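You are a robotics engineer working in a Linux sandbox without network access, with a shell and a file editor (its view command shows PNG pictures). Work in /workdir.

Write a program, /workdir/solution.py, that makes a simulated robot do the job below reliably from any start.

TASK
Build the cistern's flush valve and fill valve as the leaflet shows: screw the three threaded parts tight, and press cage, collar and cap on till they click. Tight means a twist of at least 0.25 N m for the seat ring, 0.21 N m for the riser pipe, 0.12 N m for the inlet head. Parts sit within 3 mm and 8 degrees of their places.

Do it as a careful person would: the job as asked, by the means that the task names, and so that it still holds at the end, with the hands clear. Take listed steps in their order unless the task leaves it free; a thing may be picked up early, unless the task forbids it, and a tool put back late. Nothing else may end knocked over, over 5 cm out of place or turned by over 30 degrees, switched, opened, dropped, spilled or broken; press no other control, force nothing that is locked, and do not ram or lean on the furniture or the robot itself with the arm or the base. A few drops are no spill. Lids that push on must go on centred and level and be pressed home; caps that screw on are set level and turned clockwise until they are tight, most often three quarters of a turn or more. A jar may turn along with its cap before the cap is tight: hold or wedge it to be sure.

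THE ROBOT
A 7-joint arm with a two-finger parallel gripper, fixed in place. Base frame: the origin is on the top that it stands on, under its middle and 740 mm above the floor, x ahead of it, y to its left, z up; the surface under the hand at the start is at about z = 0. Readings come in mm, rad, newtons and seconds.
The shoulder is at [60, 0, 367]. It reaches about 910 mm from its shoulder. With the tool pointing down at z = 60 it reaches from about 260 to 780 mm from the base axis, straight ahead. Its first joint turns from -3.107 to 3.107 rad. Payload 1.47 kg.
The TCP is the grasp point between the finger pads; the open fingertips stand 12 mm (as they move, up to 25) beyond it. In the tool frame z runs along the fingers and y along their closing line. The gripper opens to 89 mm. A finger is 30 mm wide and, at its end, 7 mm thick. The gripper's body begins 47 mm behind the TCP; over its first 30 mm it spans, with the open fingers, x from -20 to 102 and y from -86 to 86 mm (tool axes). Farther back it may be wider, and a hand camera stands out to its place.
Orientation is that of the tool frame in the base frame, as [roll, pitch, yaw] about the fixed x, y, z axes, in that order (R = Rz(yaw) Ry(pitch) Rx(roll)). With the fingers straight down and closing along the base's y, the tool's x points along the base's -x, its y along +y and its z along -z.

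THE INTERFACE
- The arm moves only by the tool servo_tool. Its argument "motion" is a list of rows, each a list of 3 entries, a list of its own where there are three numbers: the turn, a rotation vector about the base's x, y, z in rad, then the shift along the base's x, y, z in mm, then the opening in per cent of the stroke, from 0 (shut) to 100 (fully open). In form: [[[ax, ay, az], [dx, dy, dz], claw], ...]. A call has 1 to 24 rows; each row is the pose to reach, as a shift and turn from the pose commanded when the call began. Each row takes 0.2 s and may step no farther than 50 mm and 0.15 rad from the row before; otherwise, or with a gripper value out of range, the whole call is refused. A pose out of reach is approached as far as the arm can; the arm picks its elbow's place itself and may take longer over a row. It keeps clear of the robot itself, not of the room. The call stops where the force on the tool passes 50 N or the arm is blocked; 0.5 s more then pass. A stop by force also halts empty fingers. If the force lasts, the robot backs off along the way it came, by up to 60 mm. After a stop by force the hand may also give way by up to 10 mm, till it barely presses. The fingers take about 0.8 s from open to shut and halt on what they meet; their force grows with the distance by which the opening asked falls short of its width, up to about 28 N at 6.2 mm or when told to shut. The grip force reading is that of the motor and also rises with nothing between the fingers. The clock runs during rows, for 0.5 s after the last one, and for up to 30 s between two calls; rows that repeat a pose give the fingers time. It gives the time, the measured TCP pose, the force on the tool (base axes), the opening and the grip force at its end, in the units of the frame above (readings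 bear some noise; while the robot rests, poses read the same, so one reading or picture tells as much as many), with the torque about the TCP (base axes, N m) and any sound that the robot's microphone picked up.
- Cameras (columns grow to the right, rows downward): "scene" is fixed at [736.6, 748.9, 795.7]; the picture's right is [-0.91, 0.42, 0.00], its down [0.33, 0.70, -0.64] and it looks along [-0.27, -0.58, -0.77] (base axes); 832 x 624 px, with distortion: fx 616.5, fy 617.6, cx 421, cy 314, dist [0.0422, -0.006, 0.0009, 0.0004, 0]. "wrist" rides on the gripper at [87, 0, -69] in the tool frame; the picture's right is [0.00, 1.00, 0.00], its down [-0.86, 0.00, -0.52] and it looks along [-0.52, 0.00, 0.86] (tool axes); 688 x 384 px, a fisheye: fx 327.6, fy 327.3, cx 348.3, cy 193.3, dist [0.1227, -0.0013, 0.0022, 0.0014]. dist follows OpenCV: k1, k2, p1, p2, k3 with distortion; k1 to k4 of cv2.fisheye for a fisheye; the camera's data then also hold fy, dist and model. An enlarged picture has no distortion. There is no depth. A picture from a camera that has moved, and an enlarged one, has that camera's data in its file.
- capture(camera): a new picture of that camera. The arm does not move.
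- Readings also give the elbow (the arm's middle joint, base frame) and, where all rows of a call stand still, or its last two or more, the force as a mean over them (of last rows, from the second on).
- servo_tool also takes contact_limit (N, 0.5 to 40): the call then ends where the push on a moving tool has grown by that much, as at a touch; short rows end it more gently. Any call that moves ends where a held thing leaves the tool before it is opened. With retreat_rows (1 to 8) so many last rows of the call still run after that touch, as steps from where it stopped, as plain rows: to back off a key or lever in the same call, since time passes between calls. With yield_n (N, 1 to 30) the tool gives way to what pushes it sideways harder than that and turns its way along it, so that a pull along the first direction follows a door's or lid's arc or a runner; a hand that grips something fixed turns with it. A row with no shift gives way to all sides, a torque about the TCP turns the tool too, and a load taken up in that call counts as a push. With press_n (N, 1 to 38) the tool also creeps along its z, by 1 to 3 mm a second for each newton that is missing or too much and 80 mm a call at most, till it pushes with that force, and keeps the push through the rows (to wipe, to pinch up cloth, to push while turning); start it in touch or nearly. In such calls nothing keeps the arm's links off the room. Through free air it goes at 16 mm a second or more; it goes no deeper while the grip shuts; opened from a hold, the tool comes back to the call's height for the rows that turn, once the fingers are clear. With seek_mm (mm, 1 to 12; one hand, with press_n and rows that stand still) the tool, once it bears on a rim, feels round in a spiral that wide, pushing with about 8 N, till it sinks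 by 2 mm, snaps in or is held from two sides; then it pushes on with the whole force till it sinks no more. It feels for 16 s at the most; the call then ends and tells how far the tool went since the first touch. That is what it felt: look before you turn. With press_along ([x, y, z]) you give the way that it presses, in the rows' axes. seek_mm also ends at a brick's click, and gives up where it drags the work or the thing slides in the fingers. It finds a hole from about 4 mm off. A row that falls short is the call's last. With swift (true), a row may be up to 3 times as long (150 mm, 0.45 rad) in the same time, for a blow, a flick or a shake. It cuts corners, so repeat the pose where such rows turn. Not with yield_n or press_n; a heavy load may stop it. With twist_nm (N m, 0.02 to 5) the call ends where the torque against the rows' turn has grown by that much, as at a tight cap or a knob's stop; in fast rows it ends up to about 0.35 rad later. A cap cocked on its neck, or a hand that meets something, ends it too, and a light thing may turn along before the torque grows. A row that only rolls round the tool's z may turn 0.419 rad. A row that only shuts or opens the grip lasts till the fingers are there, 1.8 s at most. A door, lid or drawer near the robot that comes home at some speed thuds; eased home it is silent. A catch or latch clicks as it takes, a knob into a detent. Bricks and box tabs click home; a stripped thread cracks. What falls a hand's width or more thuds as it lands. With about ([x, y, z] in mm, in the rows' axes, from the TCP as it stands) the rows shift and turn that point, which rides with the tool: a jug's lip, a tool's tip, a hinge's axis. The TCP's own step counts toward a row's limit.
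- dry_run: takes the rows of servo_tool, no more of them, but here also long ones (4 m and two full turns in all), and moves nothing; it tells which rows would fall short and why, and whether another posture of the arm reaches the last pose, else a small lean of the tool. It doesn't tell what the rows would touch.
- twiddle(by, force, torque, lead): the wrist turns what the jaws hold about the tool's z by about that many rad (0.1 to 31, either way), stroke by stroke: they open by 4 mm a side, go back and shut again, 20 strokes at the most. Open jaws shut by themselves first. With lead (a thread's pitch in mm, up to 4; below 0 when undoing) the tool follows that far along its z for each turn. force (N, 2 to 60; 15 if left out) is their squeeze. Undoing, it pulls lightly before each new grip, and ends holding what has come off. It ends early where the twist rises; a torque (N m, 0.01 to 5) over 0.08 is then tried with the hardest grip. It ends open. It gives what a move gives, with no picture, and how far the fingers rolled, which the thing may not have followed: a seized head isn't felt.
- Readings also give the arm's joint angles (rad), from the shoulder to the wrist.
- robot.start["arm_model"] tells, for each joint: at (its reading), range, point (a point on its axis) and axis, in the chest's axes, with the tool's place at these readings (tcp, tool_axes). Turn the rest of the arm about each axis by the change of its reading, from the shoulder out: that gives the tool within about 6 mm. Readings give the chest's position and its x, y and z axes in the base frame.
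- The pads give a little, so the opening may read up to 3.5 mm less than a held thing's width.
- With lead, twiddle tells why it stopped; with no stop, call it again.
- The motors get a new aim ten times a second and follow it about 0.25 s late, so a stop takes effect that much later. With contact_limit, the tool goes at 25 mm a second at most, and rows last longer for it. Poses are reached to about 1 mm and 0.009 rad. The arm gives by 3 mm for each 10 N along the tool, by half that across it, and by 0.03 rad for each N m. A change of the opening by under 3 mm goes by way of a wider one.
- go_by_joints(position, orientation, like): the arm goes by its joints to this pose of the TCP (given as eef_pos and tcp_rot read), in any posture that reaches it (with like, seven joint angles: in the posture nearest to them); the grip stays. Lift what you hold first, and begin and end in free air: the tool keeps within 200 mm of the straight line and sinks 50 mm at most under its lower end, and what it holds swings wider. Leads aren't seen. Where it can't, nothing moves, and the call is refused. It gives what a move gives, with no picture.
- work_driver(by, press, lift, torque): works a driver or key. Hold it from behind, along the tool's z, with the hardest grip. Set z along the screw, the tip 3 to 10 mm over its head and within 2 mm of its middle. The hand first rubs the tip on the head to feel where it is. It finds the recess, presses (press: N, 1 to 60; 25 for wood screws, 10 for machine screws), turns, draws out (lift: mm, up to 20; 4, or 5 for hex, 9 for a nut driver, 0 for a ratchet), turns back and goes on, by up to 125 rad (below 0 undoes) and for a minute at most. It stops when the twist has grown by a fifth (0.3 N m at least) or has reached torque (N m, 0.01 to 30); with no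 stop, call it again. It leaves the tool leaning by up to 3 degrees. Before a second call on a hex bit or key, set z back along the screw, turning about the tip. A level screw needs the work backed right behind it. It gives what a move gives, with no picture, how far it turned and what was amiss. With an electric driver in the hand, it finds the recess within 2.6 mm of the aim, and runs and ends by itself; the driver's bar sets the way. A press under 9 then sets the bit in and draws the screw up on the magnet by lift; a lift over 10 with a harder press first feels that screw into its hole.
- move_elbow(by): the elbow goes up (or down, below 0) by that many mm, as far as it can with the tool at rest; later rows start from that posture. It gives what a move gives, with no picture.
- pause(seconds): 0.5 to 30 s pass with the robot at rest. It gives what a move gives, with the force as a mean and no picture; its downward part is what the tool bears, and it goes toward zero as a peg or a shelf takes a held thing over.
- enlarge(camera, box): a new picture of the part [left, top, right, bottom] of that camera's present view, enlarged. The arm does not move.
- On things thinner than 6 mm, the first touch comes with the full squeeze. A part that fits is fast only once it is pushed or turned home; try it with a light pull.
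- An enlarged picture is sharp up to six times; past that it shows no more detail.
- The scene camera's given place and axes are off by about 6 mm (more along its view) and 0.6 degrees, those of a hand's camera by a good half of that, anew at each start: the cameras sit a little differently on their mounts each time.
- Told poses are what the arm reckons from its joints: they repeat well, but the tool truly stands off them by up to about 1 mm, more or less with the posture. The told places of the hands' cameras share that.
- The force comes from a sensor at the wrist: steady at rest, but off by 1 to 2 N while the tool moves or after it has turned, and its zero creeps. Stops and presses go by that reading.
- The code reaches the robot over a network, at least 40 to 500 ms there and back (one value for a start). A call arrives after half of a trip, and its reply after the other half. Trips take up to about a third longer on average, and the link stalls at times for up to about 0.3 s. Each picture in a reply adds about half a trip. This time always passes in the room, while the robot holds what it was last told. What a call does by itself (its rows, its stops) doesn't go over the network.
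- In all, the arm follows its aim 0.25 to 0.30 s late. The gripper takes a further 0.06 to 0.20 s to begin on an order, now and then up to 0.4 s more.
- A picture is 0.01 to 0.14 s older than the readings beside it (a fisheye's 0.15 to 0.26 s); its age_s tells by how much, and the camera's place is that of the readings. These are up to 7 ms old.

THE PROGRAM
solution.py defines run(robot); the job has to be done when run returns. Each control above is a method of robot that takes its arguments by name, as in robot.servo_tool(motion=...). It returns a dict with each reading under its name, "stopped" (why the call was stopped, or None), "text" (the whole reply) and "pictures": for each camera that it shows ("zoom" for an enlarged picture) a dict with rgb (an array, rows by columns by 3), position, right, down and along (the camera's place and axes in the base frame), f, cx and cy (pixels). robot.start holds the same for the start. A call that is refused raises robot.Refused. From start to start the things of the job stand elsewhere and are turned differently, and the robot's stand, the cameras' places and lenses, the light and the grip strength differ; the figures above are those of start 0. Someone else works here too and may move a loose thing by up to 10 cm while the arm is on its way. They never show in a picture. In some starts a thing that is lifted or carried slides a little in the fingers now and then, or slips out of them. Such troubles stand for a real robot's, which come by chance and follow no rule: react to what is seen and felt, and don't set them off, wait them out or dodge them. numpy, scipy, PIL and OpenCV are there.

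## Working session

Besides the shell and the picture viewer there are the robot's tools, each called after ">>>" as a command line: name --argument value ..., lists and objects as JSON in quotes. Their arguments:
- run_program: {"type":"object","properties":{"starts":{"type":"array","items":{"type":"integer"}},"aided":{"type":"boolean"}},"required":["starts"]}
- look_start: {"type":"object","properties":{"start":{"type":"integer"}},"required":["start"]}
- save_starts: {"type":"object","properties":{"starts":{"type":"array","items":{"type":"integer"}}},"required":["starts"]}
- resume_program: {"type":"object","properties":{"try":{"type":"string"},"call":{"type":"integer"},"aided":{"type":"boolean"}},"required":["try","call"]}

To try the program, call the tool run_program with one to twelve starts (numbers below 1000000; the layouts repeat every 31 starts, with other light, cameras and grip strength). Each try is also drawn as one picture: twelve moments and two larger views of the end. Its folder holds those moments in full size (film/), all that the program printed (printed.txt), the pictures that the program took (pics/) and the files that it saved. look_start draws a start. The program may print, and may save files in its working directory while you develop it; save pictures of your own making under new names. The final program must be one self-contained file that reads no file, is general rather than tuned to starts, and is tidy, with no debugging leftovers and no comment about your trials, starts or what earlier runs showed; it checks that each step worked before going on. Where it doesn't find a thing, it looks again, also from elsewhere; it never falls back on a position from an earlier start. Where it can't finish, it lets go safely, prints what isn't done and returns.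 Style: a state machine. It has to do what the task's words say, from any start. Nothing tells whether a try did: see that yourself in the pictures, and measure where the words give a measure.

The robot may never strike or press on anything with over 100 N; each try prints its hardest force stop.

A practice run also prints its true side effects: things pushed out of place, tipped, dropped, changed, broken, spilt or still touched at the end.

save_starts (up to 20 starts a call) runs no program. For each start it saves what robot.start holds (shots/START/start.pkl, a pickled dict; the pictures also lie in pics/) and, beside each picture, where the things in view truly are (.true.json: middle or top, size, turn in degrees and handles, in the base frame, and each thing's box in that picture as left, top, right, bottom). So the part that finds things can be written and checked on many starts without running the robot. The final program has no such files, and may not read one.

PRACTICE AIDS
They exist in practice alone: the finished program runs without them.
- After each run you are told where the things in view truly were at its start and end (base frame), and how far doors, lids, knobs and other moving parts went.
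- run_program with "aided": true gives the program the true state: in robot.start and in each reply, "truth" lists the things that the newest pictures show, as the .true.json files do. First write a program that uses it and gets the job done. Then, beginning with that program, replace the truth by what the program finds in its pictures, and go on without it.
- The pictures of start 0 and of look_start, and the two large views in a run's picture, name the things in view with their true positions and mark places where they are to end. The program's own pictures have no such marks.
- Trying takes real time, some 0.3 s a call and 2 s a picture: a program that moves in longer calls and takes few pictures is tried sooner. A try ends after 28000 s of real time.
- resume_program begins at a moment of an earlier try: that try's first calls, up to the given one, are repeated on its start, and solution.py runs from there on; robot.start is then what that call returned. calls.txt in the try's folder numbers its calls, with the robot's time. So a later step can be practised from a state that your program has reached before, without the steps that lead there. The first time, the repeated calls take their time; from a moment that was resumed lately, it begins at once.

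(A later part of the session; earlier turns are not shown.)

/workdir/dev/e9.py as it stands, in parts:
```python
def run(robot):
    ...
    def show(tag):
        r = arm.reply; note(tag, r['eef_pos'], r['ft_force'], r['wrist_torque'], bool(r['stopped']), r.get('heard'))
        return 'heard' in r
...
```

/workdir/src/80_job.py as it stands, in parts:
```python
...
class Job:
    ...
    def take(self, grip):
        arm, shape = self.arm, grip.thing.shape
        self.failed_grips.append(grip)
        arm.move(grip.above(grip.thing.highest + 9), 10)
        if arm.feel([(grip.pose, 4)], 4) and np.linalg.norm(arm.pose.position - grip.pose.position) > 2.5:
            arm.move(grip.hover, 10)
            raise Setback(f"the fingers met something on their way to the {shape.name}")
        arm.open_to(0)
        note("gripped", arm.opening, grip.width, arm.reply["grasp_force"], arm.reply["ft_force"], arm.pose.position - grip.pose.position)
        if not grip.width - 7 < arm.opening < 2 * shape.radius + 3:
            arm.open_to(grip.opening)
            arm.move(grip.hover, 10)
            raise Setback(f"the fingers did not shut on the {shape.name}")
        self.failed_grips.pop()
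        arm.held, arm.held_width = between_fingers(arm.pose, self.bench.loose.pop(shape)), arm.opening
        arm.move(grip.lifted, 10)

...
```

```bash
cd /workdir && grep -v " refresh " runs/020_start0/trace.txt | cut -c1-250 | head -130
```

```text
   0.0 ===== DECIDE outlet gasket None call 0 real 0 cpu 0
   0.0 ===== FIND_BASE outlet gasket None call 0 real 0 cpu 0
   0.0 base scene 0.98 ((0.15, 0.00), (0.30, 0.33)) 
   0.0 leaflet 0.70 [779.98 -88.88 0] -134.81 
   0.0 stub scene outlet [553.81 170.97 51.6] 0.74  <n001>
   0.0 stub scene inlet [470.45 87.31 49.47] 0.68  <n002>
  10.0 base wrist 0.97 ((0.13, 0.00), (0.36, 0.35)) 
  10.0 stub wrist outlet [553.42 156.56 53.99] 0.73  <n003>
  10.0 stub wrist inlet [472.26 76.07 52.64] 0.76  <n004>
  10.0 mount wrist [-0.015 -0.310 0.454] [-0.525 -0.056 -0.033] ([553.96 157.13 30], [471.96 75.62 30]) 0.50 
  11.9 straighten (1.99, -1.31, -1.10, 2.08, -1.10, 1.83, -3.06) [419.1 0.19 340.4 -2.35 -0 -0] [487.52 0.23 205 -0.5 0 0] 
  26.1 stub wrist outlet [557.78 157.91 53.78] 0.88  <n005>
  26.1 stub wrist inlet [475.66 76.8 54.82] 0.76  <n006>
  26.1 mount wrist [0.08 0.67 2.7] [1.08 0.32 0.18] ([555.17 158.87 30], [473.25 77.46 30]) 0.71 
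  31.5 stub wrist outlet [554.49 160.43 51.47] 0.79  <n007>
  31.5 stub wrist inlet [472.83 78.7 53.02] 0.71  <n008>
  31.5 mount wrist [-1.55 2.31 3.5] [-2.84 -5.09 -1.08] ([554.42 159.37 30], [472.85 77.99 30]) 1.02 
  36.2 mount scene [-0.85 -2.28 3.98] [-5.99 4.77 2.74] ([554.42 159.37 30], [472.85 77.99 30]) 0.60 
  36.2 leaflet 0.66 [783.13 -103.78 0] -134.49 
  36.2 ===== DECIDE outlet gasket None call 25 real 44 cpu 6
  36.2 ===== SURVEY outlet gasket None call 25 real 44 cpu 6
  38.3 identify scene outlet gasket 0.80 ((outlet gasket, 0.84)) [504.41 271.58 4] [0.000 0.000 1.000]  <n009>
  38.3 identify scene inlet washer 0.67 ((inlet washer, 0.78)) [298.64 -125.26 4] [0.000 0.000 1.000]  <n010>
  38.3 identify scene seat ring 0.61 ((seat ring, 0.56)) [799.35 174.18 14] [0.000 0.000 1.000]  <n011>
  38.3 identify scene riser pipe 0.53 ((riser pipe, 0.62)) [372.11 -134.43 81] [0.000 0.000 1.000]  <n012>
  38.3 peg block [372.11 -134.43 0] 40.57 
  38.3 identify scene flush seal 0.84 ((flush seal, 0.93)) [549.47 522.66 3.5] [0.000 0.000 1.000]  <n013>
  38.3 identify scene fill float 0.84 ((fill float, 0.83), (overflow collar, 0.19)) [438.22 -217.74 22] [0.000 0.000 1.000]  <n014>
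  38.3 identify scene overflow tube 0.52 ((overflow tube, 0.69)) [149.1 -242.91 75] [0.000 0.000 1.000]  <n015>
  38.3 identify scene inlet filter 0.71 ((inlet filter, 0.77)) [290.74 122.61 14.5] [0.000 0.000 1.000]  <n016>
  38.3 identify scene flush float 0.87 ((flush float, 0.73), (head cap, 0.30)) [646.43 376.75 13] [0.000 0.000 1.000]  <n017>
  38.3 identify scene inlet head 0.38 ((inlet head, 0.63)) [198.62 -108.37 18.5] [0.000 0.000 1.000]  <n018>
  38.3 identify scene guide cage 0.84 ((guide cage, 0.71)) [628.49 4.67 46.5] [0.000 0.000 1.000]  <n019>
  38.3 identify scene diaphragm 0.68 ((diaphragm, 0.85)) [228.63 18.14 8] [0.000 0.000 1.000]  <n020>
  38.3 identify scene overflow collar 0.81 ((fill float, 0.16), (overflow collar, 0.82)) [493.18 403.39 14] [0.000 0.000 1.000]  <n021>
  38.3 identify scene head cap 0.75 ((flush float, 0.32), (head cap, 0.82)) [253.14 -283.54 10.5] [0.000 0.000 1.000]  <n022>
  54.8 stub wrist outlet [554.43 159.59 51.94] 0.86  <n023>
  54.8 stub wrist inlet [473.8 79.24 54.36] 0.97  <n024>
  54.8 mount wrist [-1.68 2.16 3.24] [-2.13 -5.13 -2.77] ([554.46 159.38 30], [472.89 78.08 30]) 1.09 
  61.2 stub wrist outlet [554.95 159.52 51.87] 0.80  <n025>
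  61.2 stub wrist inlet [473.49 78.03 54.64] 0.91  <n026>
  61.2 mount wrist [-1.38 2.02 3.71] [-1.9 -4.23 -2.38] ([554.58 159.4 30], [473.02 78.18 30]) 1.44 
  61.2 ===== DECIDE outlet gasket None call 52 real 89 cpu 16
  61.2 ===== PICK outlet gasket flush seal call 52 real 89 cpu 16
  61.2 grip ([720.73 0.82 27.92 0 0 -0.2], 0.20, -9.42, False, 60.00, 56, 34.80) 
  67.7 identify wrist flush seal 0.93 ((flush seal, 0.99)) [547.87 521.38 3.5] [0.000 0.000 1.000]  <n027>
  67.7 grip ([706.04 0.82 26.49 0 0 0], 0.00, 8.00, False, 60.00, 56, 4.37) 
  70.8 identify wrist flush seal 0.99 ((flush seal, 0.98)) [548.12 521 3.5] [0.000 0.000 1.000]  <n028>
  70.8 grip ([705.93 0.82 26.49 0 0 0], 0.00, 8.00, False, 60.00, 56, -3.68) 
  75.8 gripped 40.00 40 27.60 (-0.30, 0.20, 2.40) [-0.150 -0.059 0.711] 
  77.2 ===== DECIDE outlet gasket flush seal call 68 real 105 cpu 17
  77.2 ===== SET_DOWN outlet gasket flush seal call 68 real 105 cpu 17
  78.3 in hand [8.59 -0.69 22.37] [-0.014 0.004 -1.000] moved [0.45 -0.69 -1.33] 0.84  <n029>
  82.7 in hand [8.51 -0.96 22.47] [0.000 0.008 -1.000] moved [-0.084 -0.275 0.096] 0.84  <n030>
  88.7 set down [419.42 319.98 4.56] [-0.003 -0.002 1.000] 0.98 (-0.10, -0.40, 0.60) 
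  91.3 ===== DECIDE outlet gasket flush seal call 78 real 123 cpu 19
  91.3 ===== PICK outlet gasket inlet head call 78 real 124 cpu 20
  91.3 grip ([171.33 -0.66 31.51 0 0 0.2], -0.20, 7.12, True, 22.61, 54, 34.80) 
  98.0 identify wrist overflow tube 0.32 ((overflow tube, 0.71)) [150.92 -244.68 75] [0.000 0.000 1.000]  <n031>
  98.0 grip ([173.01 -0.66 31.51 0 -0 0.2], -0.20, 7.12, True, 24.59, 54, 26.80) 
 101.8 identify wrist inlet washer 0.24 ((inlet washer, 0.16)) [179.53 -87.49 4] [0.000 0.000 1.000]  <n032>
 101.8 identify wrist inlet head 0.29 ((inlet head, 0.86)) [200.52 -109.17 18.5] [0.000 0.000 1.000]  <n033>
 101.8 identify wrist inlet head 0.86 ((inlet head, 0.83)) [200.52 -109.16 18.5] [0.000 0.000 1.000]  <n034>
 101.8 grip ([173.31 -0.66 31.51 0 0 0.2], -0.20, 7.12, True, 24.80, 54, 26.80) 
 109.1 gripped 37.20 38 26.80 (0.20, -0.10, 0.60) [0.436 0.423 0.190] 
 110.5 ===== DECIDE outlet gasket inlet head call 96 real 146 cpu 22
 110.5 ===== SET_DOWN outlet gasket inlet head call 96 real 146 cpu 22
 111.6 in hand [6.76 -0.41 11.15] [-0.199 -0.002 -0.980] moved [-0.292 -0.405 -0.894] 0.77  <n035>
 121.6 in hand [7.64 -0.96 11.08] [-0.200 -0.001 -0.980] moved [0.878 -0.554 -0.064] 0.72  <n036>
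 128.1 set down [341.14 180.88 19.52] [-0.002 -0.002 1.000] 0.97 (-0.10, -0.10, 0.40) 
 131.1 ===== DECIDE outlet gasket inlet head call 106 real 177 cpu 28
 131.1 ===== PICK outlet gasket diaphragm call 106 real 177 cpu 29
 131.1 grip ([166.6 0.11 32.83 0 0 0.2], -0.20, 9.30, True, 51.03, 28, 34.80) 
 135.4 grip ([166.62 0.1 32.83 0 -0 0.2], -0.20, 9.30, True, 51.11, 28, 26.80) 
 138.8 identify wrist diaphragm 0.85 ((diaphragm, 0.90)) [229.43 16.51 8] [0.000 0.000 1.000]  <n037>
 138.8 grip ([165.77 0.1 32.83 0 0 0.2], -0.20, 9.30, True, 50.44, 28, 26.80) 
 143.4 gripped 11.60 12 27.80 (0.10, 0.20, 0.10) [0.112 -0.282 -0.029] 
 144.8 ===== DECIDE outlet gasket diaphragm call 122 real 190 cpu 30
 144.8 ===== SET_DOWN outlet gasket diaphragm call 122 real 190 cpu 30
 145.9 in hand [9.04 -0.74 22.63] [-0.178 0.005 -0.984] moved [-0.151 -0.739 -0.812] 0.86  <n038>
 150.9 in hand [9.31 -0.71 22.46] [-0.180 0.008 -0.984] moved [0.269 0.029 -0.174] 0.87  <n039>
 155.0 set down [400.12 240.1 9.23] [0.003 -0.006 1.000] 1.15 (-0.20, 0.10, 0.70) 
 157.9 ===== DECIDE outlet gasket diaphragm call 132 real 202 cpu 30
 157.9 ===== PICK outlet gasket seat ring call 132 real 202 cpu 30
 157.9 grip ([762.3 0.23 27.08 0 0 -0.35], 0.35, -7.03, False, 30.64, 71.60, 39.30) 
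 162.9 identify wrist seat ring 0.56 ((seat ring, 0.75)) [798.13 176.15 14] [0.000 0.000 1.000]  <n040>
 162.9 grip ([761.56 0.23 27.08 0 0 -0.35], 0.35, -7.03, False, 32.62, 71.60, 31.30) 
 168.6 gripped 55.60 55.60 28.20 (-0.10, -0.10, 2.20) [0.338 0.424 0.424] 
 170.0 ===== DECIDE outlet gasket seat ring call 143 real 213 cpu 31
 170.0 ===== SET_DOWN outlet gasket seat ring call 143 real 213 cpu 31
 171.1 in hand [-7.22 -0.91 10.65] [0.337 0.002 -0.942] moved [0.322 -0.906 -0.977] 0.83  <n041>
 175.6 in hand [-8.12 -0.99 9.33] [0.313 0.002 -0.950] moved [-0.9 -0.08 -1.32] 0.80  <n042>
 183.9 set down [579.04 319.52 14.68] [-0.002 -0.001 1.000] 0.62 (0.30, -0.10, 1.50) 
 186.9 ===== DECIDE outlet gasket seat ring call 153 real 234 cpu 36
 186.9 ===== PICK outlet gasket outlet gasket call 153 real 234 cpu 36
 186.9 grip ([520.82 0.55 22.73 -0.79 0 0], 0.00, 0.00, False, 21.75, 73, -9.63) 
 191.1 identify wrist outlet gasket 0.84 ((outlet gasket, 0.90)) [504.21 270.94 4] [0.000 0.000 1.000]  <n043>
 191.1 grip ([520.32 0.55 22.73 -0.79 0 0], 0.00, 0.00, False, 22.63, 73, -17.63) 
 196.3 gripped 56.00 57 27.70 (0.30, -0.30, -0.10) [-0.209 -0.337 -0.527] 
 197.7 ===== DECIDE outlet gasket outlet gasket call 164 real 243 cpu 37
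 197.7 ===== MOUNT outlet gasket outlet gasket call 164 real 243 cpu 37
 201.2 in hand [-0.64 -0.55 16.95] [-0.009 0.002 -1.000] moved [-0.82 -0.55 -1.25] 0.68  <n044>
 201.2 guide [-0.001 -0.151 0.092] [0.003 0.000 1.000] 0.84  <n045>
 206.3 lower to 1.00 
 211.3 lowered [0.03 0.25 1.35] None (0.00, 0.20, 0.10) {'snap': 0, 'pop': 0} 
 213.9 ===== CHECK outlet gasket outlet gasket call 174 real 262 cpu 40
 215.0 mounted [0.092 -0.056 0.356] [-0.017 0.000 1.000] 0.81 0.67  <n046>
The outlet gasket is in place.
 215.0 ===== DECIDE inlet washer outlet gasket call 176 real 264 cpu 40
 215.0 ===== PICK inlet washer inlet washer call 176 real 264 cpu 40
 215.0 grip ([271.19 -0.49 25.97 -0.26 0 0], 0.00, 0.00, False, 6.44, 46, 2.01) 
 221.2 identify wrist overflow tube 0.38 ((overflow tube, 0.69)) [150.93 -244.65 75] [0.000 0.000 1.000]  <n047>
 221.2 grip ([271.59 -0.48 25.97 -0.26 0 0], 0.00, 0.00, False, 6.48, 46, -6.11) 
 226.9 identify wrist inlet washer 0.60 ((inlet washer, 0.97)) [300.2 -125.55 4] [0.000 0.000 1.000]  <n048>
 226.9 grip ([271.04 -0.48 25.97 -0.26 0 0], 0.00, 0.00, False, 7.01, 46, -7.69) 
 232.2 gripped 30.00 30 27.30 (0.20, 0.10, 0.00) [-0.504 0.650 0.328] 
 233.6 ===== DECIDE inlet washer inlet washer call 194 real 280 cpu 42
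 233.6 ===== MOUNT inlet washer inlet washer call 194 real 280 cpu 42
 238.9 in hand [0.85 -0.86 20.56] [-0.009 -0.001 -1.000] moved [0.04 -0.86 -1.74] 0.88  <n049>
 238.9 guide [0.141 0.038 0.251] [-0.002 0.002 1.000] 0.96  <n050>
 241.4 lower to 0.50 
 246.8 lowered [-0.63 -0.04 1.04] None (0.00, 0.20, -0.20) {'snap': 0, 'pop': 0} 
 249.4 ===== CHECK inlet washer inlet washer call 204 real 296 cpu 43
 250.5 mounted [0.283 -0.292 0.802] [-0.023 0.003 1.000] 0.90 0.76  <n051>
The inlet washer is in place.
 250.5 ===== DECIDE seat ring inlet washer call 206 real 298 cpu 43
 250.5 ===== PICK seat ring seat ring call 206 real 298 cpu 43
 250.5 grip ([609.94 0.55 25.37 -0 0 0], 0.00, -0.02, False, 45.06, 71.60, -11.20) 
 255.1 identify wrist seat ring 0.80 ((seat ring, 0.77)) [579.37 319.22 14] [0.000 0.000 1.000]  <n052>
 255.1 grip ([609.63 0.55 24.69 0 0 0], 0.00, 0.00, False, 44.83, 71.60, -19.20) 
```

View /workdir/runs/020_start0/film.png

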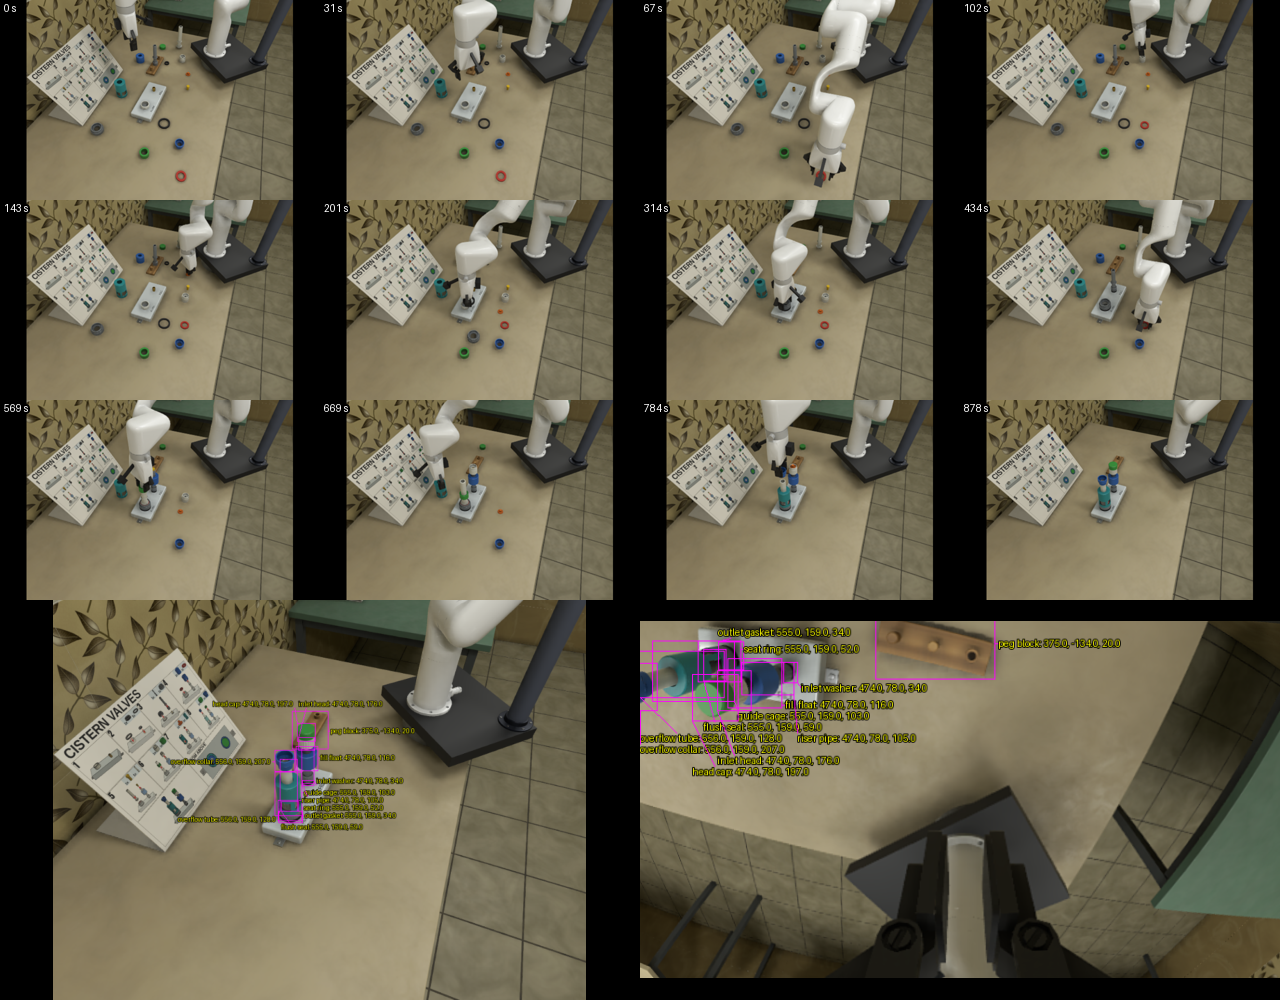

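```bash
cd /workdir && grep -v " refresh \|DECIDE\| grip (\|identify\|in place" runs/020_start0/trace.txt | sed 's/eef_pos: //; s/ft_force/F/; s/wrist_torque/T/; s/| opening.*grasp_force//; s/stopped in row/STOP/; s/the force on the tool changed.*got/force/; s/ real.*//' | cut -c1-170 | awk '$1>255'
```

```text
 261.0 gripped 55.20 55.60 27.20 (0.30, 0.20, 0.10) [0.132 -0.520 0.213] 
 262.4 ===== MOUNT seat ring seat ring call 217
 267.0 in hand [0.54 -0.7 10.18] [0.001 0.003 -1.000] moved [0.400 -0.698 -0.718] 0.74  <n053>
 267.0 guide [-0.120 -0.158 0.280] [-0.001 0.001 1.000] 0.75  <n054>
 273.7 lower to 4.80 
 277.0 lowered [-0.35 -0.01 6.92] STOP 14: force (0.10, 0.20, 0.40) {'snap': 0, 'pop': 0} 
 277.0 ===== SCREW seat ring seat ring call 225
 277.0 sector [60 60 60 52 52 60 59 60 60 60 60 60 60 60 60 59 59 60 59] [2 3 4 5 6 7 8 9 10 11 12 13 14 15 16] 
 282.0 first stroke [554.7, 158.6, 68.0] | F: [2.2, -2.0, -1.2] | T: [-0.03, -0.01, 0.05] : 28.0 
 282.0 sector [60 60 60 51 51 60 59 60 60 60 60 60 60 60 60 59 59 60 59] [2 3 4 5 6 7 8 9 10 11 12 13 14 15 16] 
 291.4 stroke 3.67 [554.8, 157.8, 66.6] | F: [-0.5, -3.0, 0.8] | T: [0.06, 0.05, 0.02] : 27.9 
 300.5 stroke 3.67 [555.1, 157.5, 65.5] | F: [-1.0, -2.6, 0.6] | T: [-0.01, -0.07, 0.02] : 28.0 
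 309.2 stroke 3.67 [555.1, 158.1, 64.8] | F: [2.6, -2.4, 1.3] | T: [0.11, 0.0, -0.04] : 27.5 
 317.6 stroke 3.67 [555.0, 157.5, 63.0] | F: [1.6, -2.7, 0.5] | T: [0.01, 0.17, 0.04] : 28.0 
 324.8 stroke 1.23 [555.5, 159.3, 62.3] | F: [-0.7, -0.6, 0.6] | T: [0.22, 0.05, -0.25] : 25.7 | STOP 6: the torque grew by the amount asked 
 330.3 tighten True [555.1, 159.5, 63.7] | F: [-0.1, 1.2, 0.4] | T: [-0.44, -0.51, -0.18] : 28.5 | STOP 2: the torque grew by the amount asked 
 332.1 tighten on [555.7, 159.5, 63.2] | F: [0.2, -0.3, 0.5] | T: [0.16, 0.07, 0.57] : 27.8 
 334.7 ===== CHECK seat ring seat ring call 255
 335.7 mounted [0.173 0.149 0.931] [-0.002 -0.001 1.000] 0.79 0.76  <n055>
 335.7 ===== PICK riser pipe riser pipe call 257
 348.7 gripped 19.60 20 28.10 (0.00, -0.10, 0.00) [0.752 -0.476 -0.191] 
 350.1 ===== MOUNT riser pipe riser pipe call 268
 355.2 in hand [0.33 -0.57 55.42] [-0.005 -0.003 -1.000] moved [1.32 -0.57 -0.38] 0.57  <n057>
 355.2 guide [0.128 -0.267 0.313] [-0.000 -0.003 1.000] 0.78  <n058>
 359.7 lower to 4.80 
 363.2 lowered [-0.47 -0.47 5.88] STOP 14: force (-0.10, -0.10, 0.20) {'snap': 0, 'pop': 0} 
 363.2 ===== SCREW riser pipe riser pipe call 276
 363.2 sector [60 60 60 60 60 60 60 60 60 60 60 60 60 60 60 60 60 60 60] [2 3 4 5 6 7 8 9 10 11 12 13 14 15 16] 
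 368.2 first stroke [473.4, 77.8, 165.4] | F: [2.2, -1.5, -1.0] | T: [-0.02, -0.23, 0.0] : 27.8 
 368.2 sector [60 60 60 60 60 60 60 60 60 60 60 60 60 60 60 60 60 60 60] [2 3 4 5 6 7 8 9 10 11 12 13 14 15 16] 
 377.0 stroke 3.67 [473.5, 77.1, 165.2] | F: [1.8, -2.6, 0.7] | T: [0.07, -0.02, 0.02] : 28.1 
 385.6 stroke 3.67 [473.9, 76.9, 163.9] | F: [1.1, -2.7, 0.0] | T: [0.01, -0.06, 0.03] : 27.8 
 394.1 stroke 3.67 [473.7, 77.2, 162.3] | F: [1.2, -2.6, -0.1] | T: [0.05, 0.01, 0.03] : 27.7 
 402.6 stroke 3.67 [473.6, 76.9, 161.8] | F: [0.7, -2.4, 3.0] | T: [-0.06, 0.0, 0.03] : 27.3 
 409.7 stroke 1.19 [474.7, 78.6, 160.9] | F: [2.1, 1.4, 0.2] | T: [0.03, 0.08, -0.04] : 27.5 | STOP 6: the torque grew by the amount asked 
 416.6 tighten True [473.5, 77.5, 160.9] | F: [0.4, 0.1, 0.2] | T: [0.08, 0.0, -0.21] : 27.3 | STOP 6: the torque grew by the amount asked 
 418.4 tighten on [473.4, 77.5, 160.9] | F: [0.2, 0.4, 0.5] | T: [0.0, 0.05, 0.2] : 27.9 
 421.2 ===== CHECK riser pipe riser pipe call 306
 422.2 mounted [0.168 -0.247 0.130] [-0.003 0.000 1.000] 0.65 0.64  <n059>
 422.2 ===== PICK flush seal flush seal call 308
 434.0 gripped 39.60 40 27.30 (0.20, 0.10, 0.20) [0.297 -0.239 -0.589] 
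 435.4 ===== MOUNT flush seal flush seal call 319
 439.2 in hand [-0.35 -0.82 20.91] [-0.007 0.001 -1.000] moved [-0.24 -0.82 -1.49] 0.80  <n061>
 439.2 guide [0.07 -0.01 1.28] [-0.002 -0.001 1.000] 0.80  <n062>
 441.8 lower to 10.00 
 443.6 lowered [-0.17 -0.3 10.29] None (0.10, -0.20, -0.30) {'snap': 0, 'pop': 0} 
 446.0 ===== CHECK flush seal flush seal call 329
 447.0 mounted [0.15 -0.45 1.04] [-0.002 0.003 1.000] 0.89 0.88  <n063>
 447.0 ===== PICK fill float fill float call 331
 458.6 gripped 50.40 51 27.70 (-0.10, -0.10, 0.00) [-0.026 0.081 -0.067] 
 460.0 ===== MOUNT fill float fill float call 342
 464.6 in hand [0.23 -0.81 17.64] [-0.001 -0.005 -1.000] moved [0.126 -0.812 -0.761] 0.94  <n065>
 464.6 guide [-0.052 -0.288 0.452] [0.000 0.001 1.000] 0.71  <n066>
 467.8 lower to -0.50 
 476.7 lowered [0.726 0.110 0.665] STOP 12: force (-0.30, -0.20, 0.30) {'snap': 0, 'pop': 0} 
 480.1 ===== CHECK fill float fill float call 353
 481.2 mounted [0.614 -0.136 0.211] [0.000 0.001 1.000] 0.92 0.72  <n067>
 481.2 ===== PICK overflow tube overflow tube call 355
 493.2 gripped 24.80 25 27.70 (-0.10, -0.20, 0.30) [-0.273 0.131 -0.189] 
 494.6 ===== MOUNT overflow tube overflow tube call 367
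 502.5 in hand [0.39 -1.23 62.92] [-0.002 0.002 -1.000] moved [-0.02 -1.23 -0.78] 0.72  <n070>
 502.5 guide [-0.244 -0.537 0.392] [0.004 0.002 1.000] 0.86  <n071>
 508.1 lower to -0.50 
 512.1 lowered [0.054 0.147 0.574] None (-0.30, -0.10, 1.70) {'snap': 0, 'pop': 0} 
 514.9 ===== CHECK overflow tube overflow tube call 378
 516.0 mounted [0.367 -0.821 0.779] [-0.000 0.001 1.000] 0.79 0.63  <n072>
 516.0 ===== PICK inlet filter inlet filter call 380
 527.3 gripped 16.80 17 27.20 (0.10, 0.00, 0.00) [0.471 0.176 -0.098] 
 528.7 ===== MOUNT inlet filter inlet filter call 391
 532.8 in hand [-0.3 -0.61 28.89] [0.002 -0.001 -1.000] moved [0.2 -0.61 -1.01] 0.84  <n074>
 532.8 guide [-0.150 -0.197 -0.098] [-0.010 -0.001 1.000] 0.86  <n075>
 535.7 lower to 1.50 
 540.3 lowered [-0.05 0.21 1.91] None (0.00, -0.10, -0.50) {'snap': 0, 'pop': 0} 
 542.9 ===== CHECK inlet filter inlet filter call 401
 544.0 mounted [0.015 0.080 0.659] [0.004 0.001 1.000] 0.93 0.82  <n076>
 544.0 ===== PICK flush float flush float call 403
 554.8 gripped 40.70 40 28.30 (-0.20, -0.10, 0.40) [-0.015 0.176 0.111] 
 556.2 ===== MOUNT flush float flush float call 414
 561.0 in hand [-0.55 -1.03 23.34] [0.003 -0.001 -1.000] moved [-0.42 -1.03 -0.65] 0.93  <n078>
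 561.0 guide [0.065 -0.444 0.627] [-0.001 0.001 1.000] 0.83  <n079>
 563.8 lower to 19.00 
 572.3 lowered [-0.26 0.57 18.75] None (0.20, -0.10, -0.20) {'snap': 0, 'pop': 0} 
 576.2 ===== CHECK flush float flush float call 425
 577.3 mounted [0.055 -0.586 0.187] [0.001 0.000 1.000] 0.89 0.63  <n080>
 577.3 ===== PICK inlet head inlet head call 427
 588.5 gripped 37.20 38 27.80 (0.10, 0.00, 0.20) [-0.224 -0.106 0.217] 
 589.9 ===== MOUNT inlet head inlet head call 438
 594.7 in hand [0.81 -0.76 10.79] [0.003 -0.002 -1.000] moved [0.57 -0.76 -1.01] 0.81  <n082>
 594.7 guide [0.01 -0.17 1] [0.000 -0.003 1.000] 0.84  <n083>
 597.4 lower to 4.80 
 602.3 lowered [-0.02 0.15 6.91] STOP 21: force (-1.20, -0.10, 0.40) {'snap': 0, 'pop': 0} 
 602.3 ===== SCREW inlet head inlet head call 446
 602.3 sector [60 60 60 60 52 49 50 55 60 60 52 47 48 56 60 60 52 49 50] [2 3 4 5 6 7 8 9 10 11 12 13 14 15 16] 
 607.3 first stroke [473.5, 77.7, 193.3] | F: [3.6, -2.4, -1.1] | T: [0.01, 0.08, 0.03] : 27.4 
 607.3 sector [60 60 60 60 52 48 49 55 60 60 51 46 47 55 60 60 52 48 49] [2 3 4 5 6 7 8 9 10 11 12 13 14 15 16] 
 616.8 stroke 3.67 [473.5, 76.5, 191.6] | F: [0.6, -4.0, 1.4] | T: [-0.14, 0.12, 0.01] : 27.4 
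 625.5 stroke 3.67 [473.5, 76.3, 190.6] | F: [0.5, -3.2, 1.2] | T: [-0.1, 0.04, 0.01] : 28.0 
 634.3 stroke 3.67 [473.5, 76.2, 189.4] | F: [1.1, -2.7, 0.1] | T: [0.01, 0.03, -0.01] : 27.0 
 642.3 stroke 3.67 [473.4, 75.8, 188.0] | F: [-0.3, -3.6, 1.0] | T: [-0.15, 0.08, 0.02] : 27.6 
 648.8 stroke 0.89 [474.0, 78.5, 188.2] | F: [0.5, 0.2, 0.3] | T: [0.03, -0.01, -0.14] : 28.0 | STOP 5: the torque grew by the amount asked 
 654.5 tighten True [473.5, 77.5, 188.4] | F: [0.9, -0.4, 0.1] | T: [0.04, 0.02, -0.17] : 28.4 | STOP 2: the torque grew by the amount asked 
 656.2 tighten on [473.6, 77.5, 188.4] | F: [0.3, -0.8, 0.2] | T: [-0.01, -0.02, 0.76] : 27.8 
 659.5 ===== CHECK inlet head inlet head call 476
 660.5 mounted [0.23 0.1 1.07] [0.004 0.001 1.000] 0.83 0.68  <n084>
 660.5 ===== PICK guide cage guide cage call 478
 670.5 gripped 55.20 56 27.90 (0.30, 0.00, 0.10) [0.558 0.154 0.386] 
 671.9 ===== MOUNT guide cage guide cage call 489
 676.3 in hand [0.2 -0.94 52.15] [0.001 0.003 -1.000] moved [0.92 -0.94 -1.35] 0.67  <n086>
 676.3 guide [0.207 -0.744 0.546] [-0.002 0.001 1.000] 0.84  <n087>
 680.8 lower to 1.50 
 692.9 lowered [-0.46 1.07 2.25] None (0.20, -0.20, 0.50) {'snap': 0, 'pop': 0} 
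 696.3 ===== CHECK guide cage guide cage call 501
 697.3 mounted [0.32 0.1 2.08] [-0.005 -0.001 1.000] 0.78 0.53  <n088>
 697.3 ===== PRESS guide cage guide cage call 503
 711.4 pressed guide cage 4 [0.218 0.104 0.058] [554.8, 159.5, 172.5] | F: [0.0, 0.0, 0.5] | T: [-0.01, -0.03, 0.01] : 0.0 | heard: snap | STOP 3: the force on the tool c
 713.4 ===== CHECK guide cage guide cage call 507
 714.5 mounted [0.506 0.009 0.477] [-0.005 -0.002 1.000] 0.82 0.64  <n089>
 714.5 ===== PICK diaphragm diaphragm call 509
 723.7 gripped 12.00 12 27.60 (-0.30, -0.20, -0.10) [0.465 0.001 -0.118] 
 725.1 ===== MOUNT diaphragm diaphragm call 520
 729.3 in hand [-0.69 -0.28 22.26] [0.001 0.004 -1.000] moved [-0.36 -0.28 -1.04] 0.74  <n091>
 729.3 guide [0.381 -0.503 0.931] [0.003 0.001 1.000] 0.90  <n092>
 733.5 lower to 4.00 
 736.1 lowered [-0.27 0.3 3.64] None (-0.30, -0.30, 0.10) {'snap': 1, 'pop': 0} 
 738.5 ===== CHECK diaphragm diaphragm call 530
 739.6 mounted [0.594 -0.327 0.438] [0.002 0.003 1.000] 0.82 0.65  <n093>
 739.6 ===== PICK overflow collar overflow collar call 532
 749.8 gripped 40.00 40 27.70 (-0.10, -0.20, 0.20) [0.389 0.006 0.111] 
 751.2 ===== MOUNT overflow collar overflow collar call 543
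 756.0 in hand [-1.12 -0.93 22.56] [0.007 -0.002 -1.000] moved [-0.782 -0.930 -0.436] 0.76  <n095>
 756.0 guide [0.413 -0.534 0.945] [-0.004 -0.001 1.000] 0.88  <n096>
 761.7 lower to -0.50 
 764.1 lowered [0.11 -0.59 8.43] STOP 9: force (0.20, 0.00, -0.10) {'snap': 1, 'pop': 0} 
Setback: the overflow collar did not go on.
 765.1 ===== RECOVER overflow collar overflow collar call 552
 768.8 ===== MOUNT overflow collar overflow collar call 554
 772.6 in hand [-2.09 -0.39 22.92] [-0.006 -0.002 -1.000] moved [-0.968 0.536 0.357] 0.67  <n097>
 772.6 guide [0.468 -0.707 0.673] [-0.003 0.005 1.000] 0.84  <n098>
 777.4 lower to -0.50 
 779.7 lowered [0.63 0.15 8] STOP 9: force (0.00, -0.10, 0.10) {'snap': 1, 'pop': 0} 
Setback: the overflow collar did not go on.
 780.7 ===== RECOVER overflow collar overflow collar call 563
 784.4 ===== MOUNT overflow collar overflow collar call 565
 789.8 in hand [-0.5 -0.77 22.66] [0.006 -0.001 -1.000] moved [1.59 -0.37 -0.27] 0.79  <n099>
 789.8 guide [0.175 -0.605 0.584] [-0.001 -0.005 1.000] 0.84  <n100>
 794.7 lower to -0.50 
 797.1 lowered [0.88 -0.64 8.84] STOP 9: force (-0.50, 0.10, 0.80) {'snap': 1, 'pop': 0} 
Setback: the overflow collar did not go on.
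 798.1 ===== RECOVER overflow collar overflow collar call 574
 801.8 ===== MOUNT overflow collar overflow collar call 576
 803.9 in hand [-0.5 -0.68 22.75] [0.005 -0.001 -1.000] moved [-0.004 0.089 0.090] 0.81  <n101>
 803.9 guide [0.256 -0.645 0.698] [-0.001 -0.006 1.000] 0.86  <n102>
 806.6 lower to -0.50 
 810.1 lowered [1.31 0.21 0.05] None (-0.80, -0.40, 2.10) {'snap': 2, 'pop': 0} 
 813.0 ===== CHECK overflow collar overflow collar call 585
 814.1 mounted [0.557 -0.130 -0.155] [0.000 0.003 1.000] 0.86 0.79  <n103>
 814.1 ===== PICK head cap head cap call 587
 826.2 gripped 40.70 41 27.50 (0.10, 0.50, 0.50) [-0.126 -0.150 -0.884] 
 827.6 ===== MOUNT head cap head cap call 598
 833.0 in hand [0.18 -0.63 15.77] [0.005 -0.002 -1.000] moved [0.200 -0.630 -0.630] 0.89  <n105>
 833.0 guide [0.25 -0.08 1.07] [0.003 0.000 1.000] 0.87  <n106>
 835.8 lower to -0.50 
 840.4 lowered [0.25 0.06 2.03] STOP 19: force (-0.30, 0.20, 1.00) {'snap': 2, 'pop': 0} 
 843.0 ===== CHECK head cap head cap call 608
 844.1 mounted [0.29 -0.34 2.09] [0.003 0.003 1.000] 0.87 0.86  <n107>
 844.1 ===== PRESS head cap head cap call 610
 848.5 pressed head cap 4 [0.28 -0.28 1.34] [473.3, 77.9, 233.3] | F: [-0.1, 0.0, 0.9] | T: [0.0, 0.03, 0.01] : 0.1 | STOP 13: the force on the tool changed by as much as
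 849.8 ===== CHECK head cap head cap call 613
 850.9 mounted [0.11 -0.4 1.97] [0.004 0.004 1.000] 0.89 0.85  <n108>
 850.9 ===== PRESS head cap head cap call 615
 855.6 pressed head cap 7 [0.88 -0.08 1.54] [473.9, 78.1, 233.5] | F: [-0.3, 0.4, 1.0] | T: [-0.08, 0.04, -0.01] : 0.0 | STOP 15: the force on the tool changed by as much
 856.8 ===== CHECK head cap head cap call 618
 857.9 mounted [0.18 -0.34 1.99] [0.004 0.003 1.000] 0.90 0.84  <n109>
 857.9 ===== PRESS head cap head cap call 620
 863.2 pressed head cap 11 [0.68 -0.18 1.24] [473.7, 78.0, 233.2] | F: [-1.3, -0.3, 1.3] | T: [0.01, -0.06, 0.0] : 0.1 | STOP 17: the force on the tool changed by as much
 864.4 ===== CHECK head cap head cap call 623
 865.5 mounted [0.4 -0.31 2.02] [0.004 0.003 1.000] 0.88 0.83  <n110>
 865.5 ===== PRESS head cap head cap call 625
 871.5 pressed head cap 16 [0.076 -0.183 0.236] [473.1, 78.0, 232.2] | F: [-1.0, -0.2, 1.2] | T: [0.01, 0.0, 0.0] : 0.0 | heard: snap | STOP 20: the force on the tool cha
 872.7 ===== CHECK head cap head cap call 628
 873.8 mounted [-0.012 -0.351 0.649] [0.004 0.003 1.000] 0.88 0.83  <n111>
 873.8 ===== FINISH () head cap call 630
Both valves are built.
```

```bash
cd /workdir && ls && wc -l src/*.py && cat build.sh
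```

```text
build.sh
dev
pics
runs
shots
solution.py
src
start0
v
   63 src/00_head.py
  187 src/10_parts.py
  268 src/20_vision.py
   26 src/25_panels.py
  219 src/30_arm.py
   92 src/40_room.py
   65 src/50_eyes.py
   40 src/60_steps.py
  157 src/65_grips.py
  110 src/70_bench.py
  291 src/75_lookout.py
  473 src/80_job.py
 1991 total
#!/bin/bash
cd /workdir; cat src/*.py "$@" > solution.py
```

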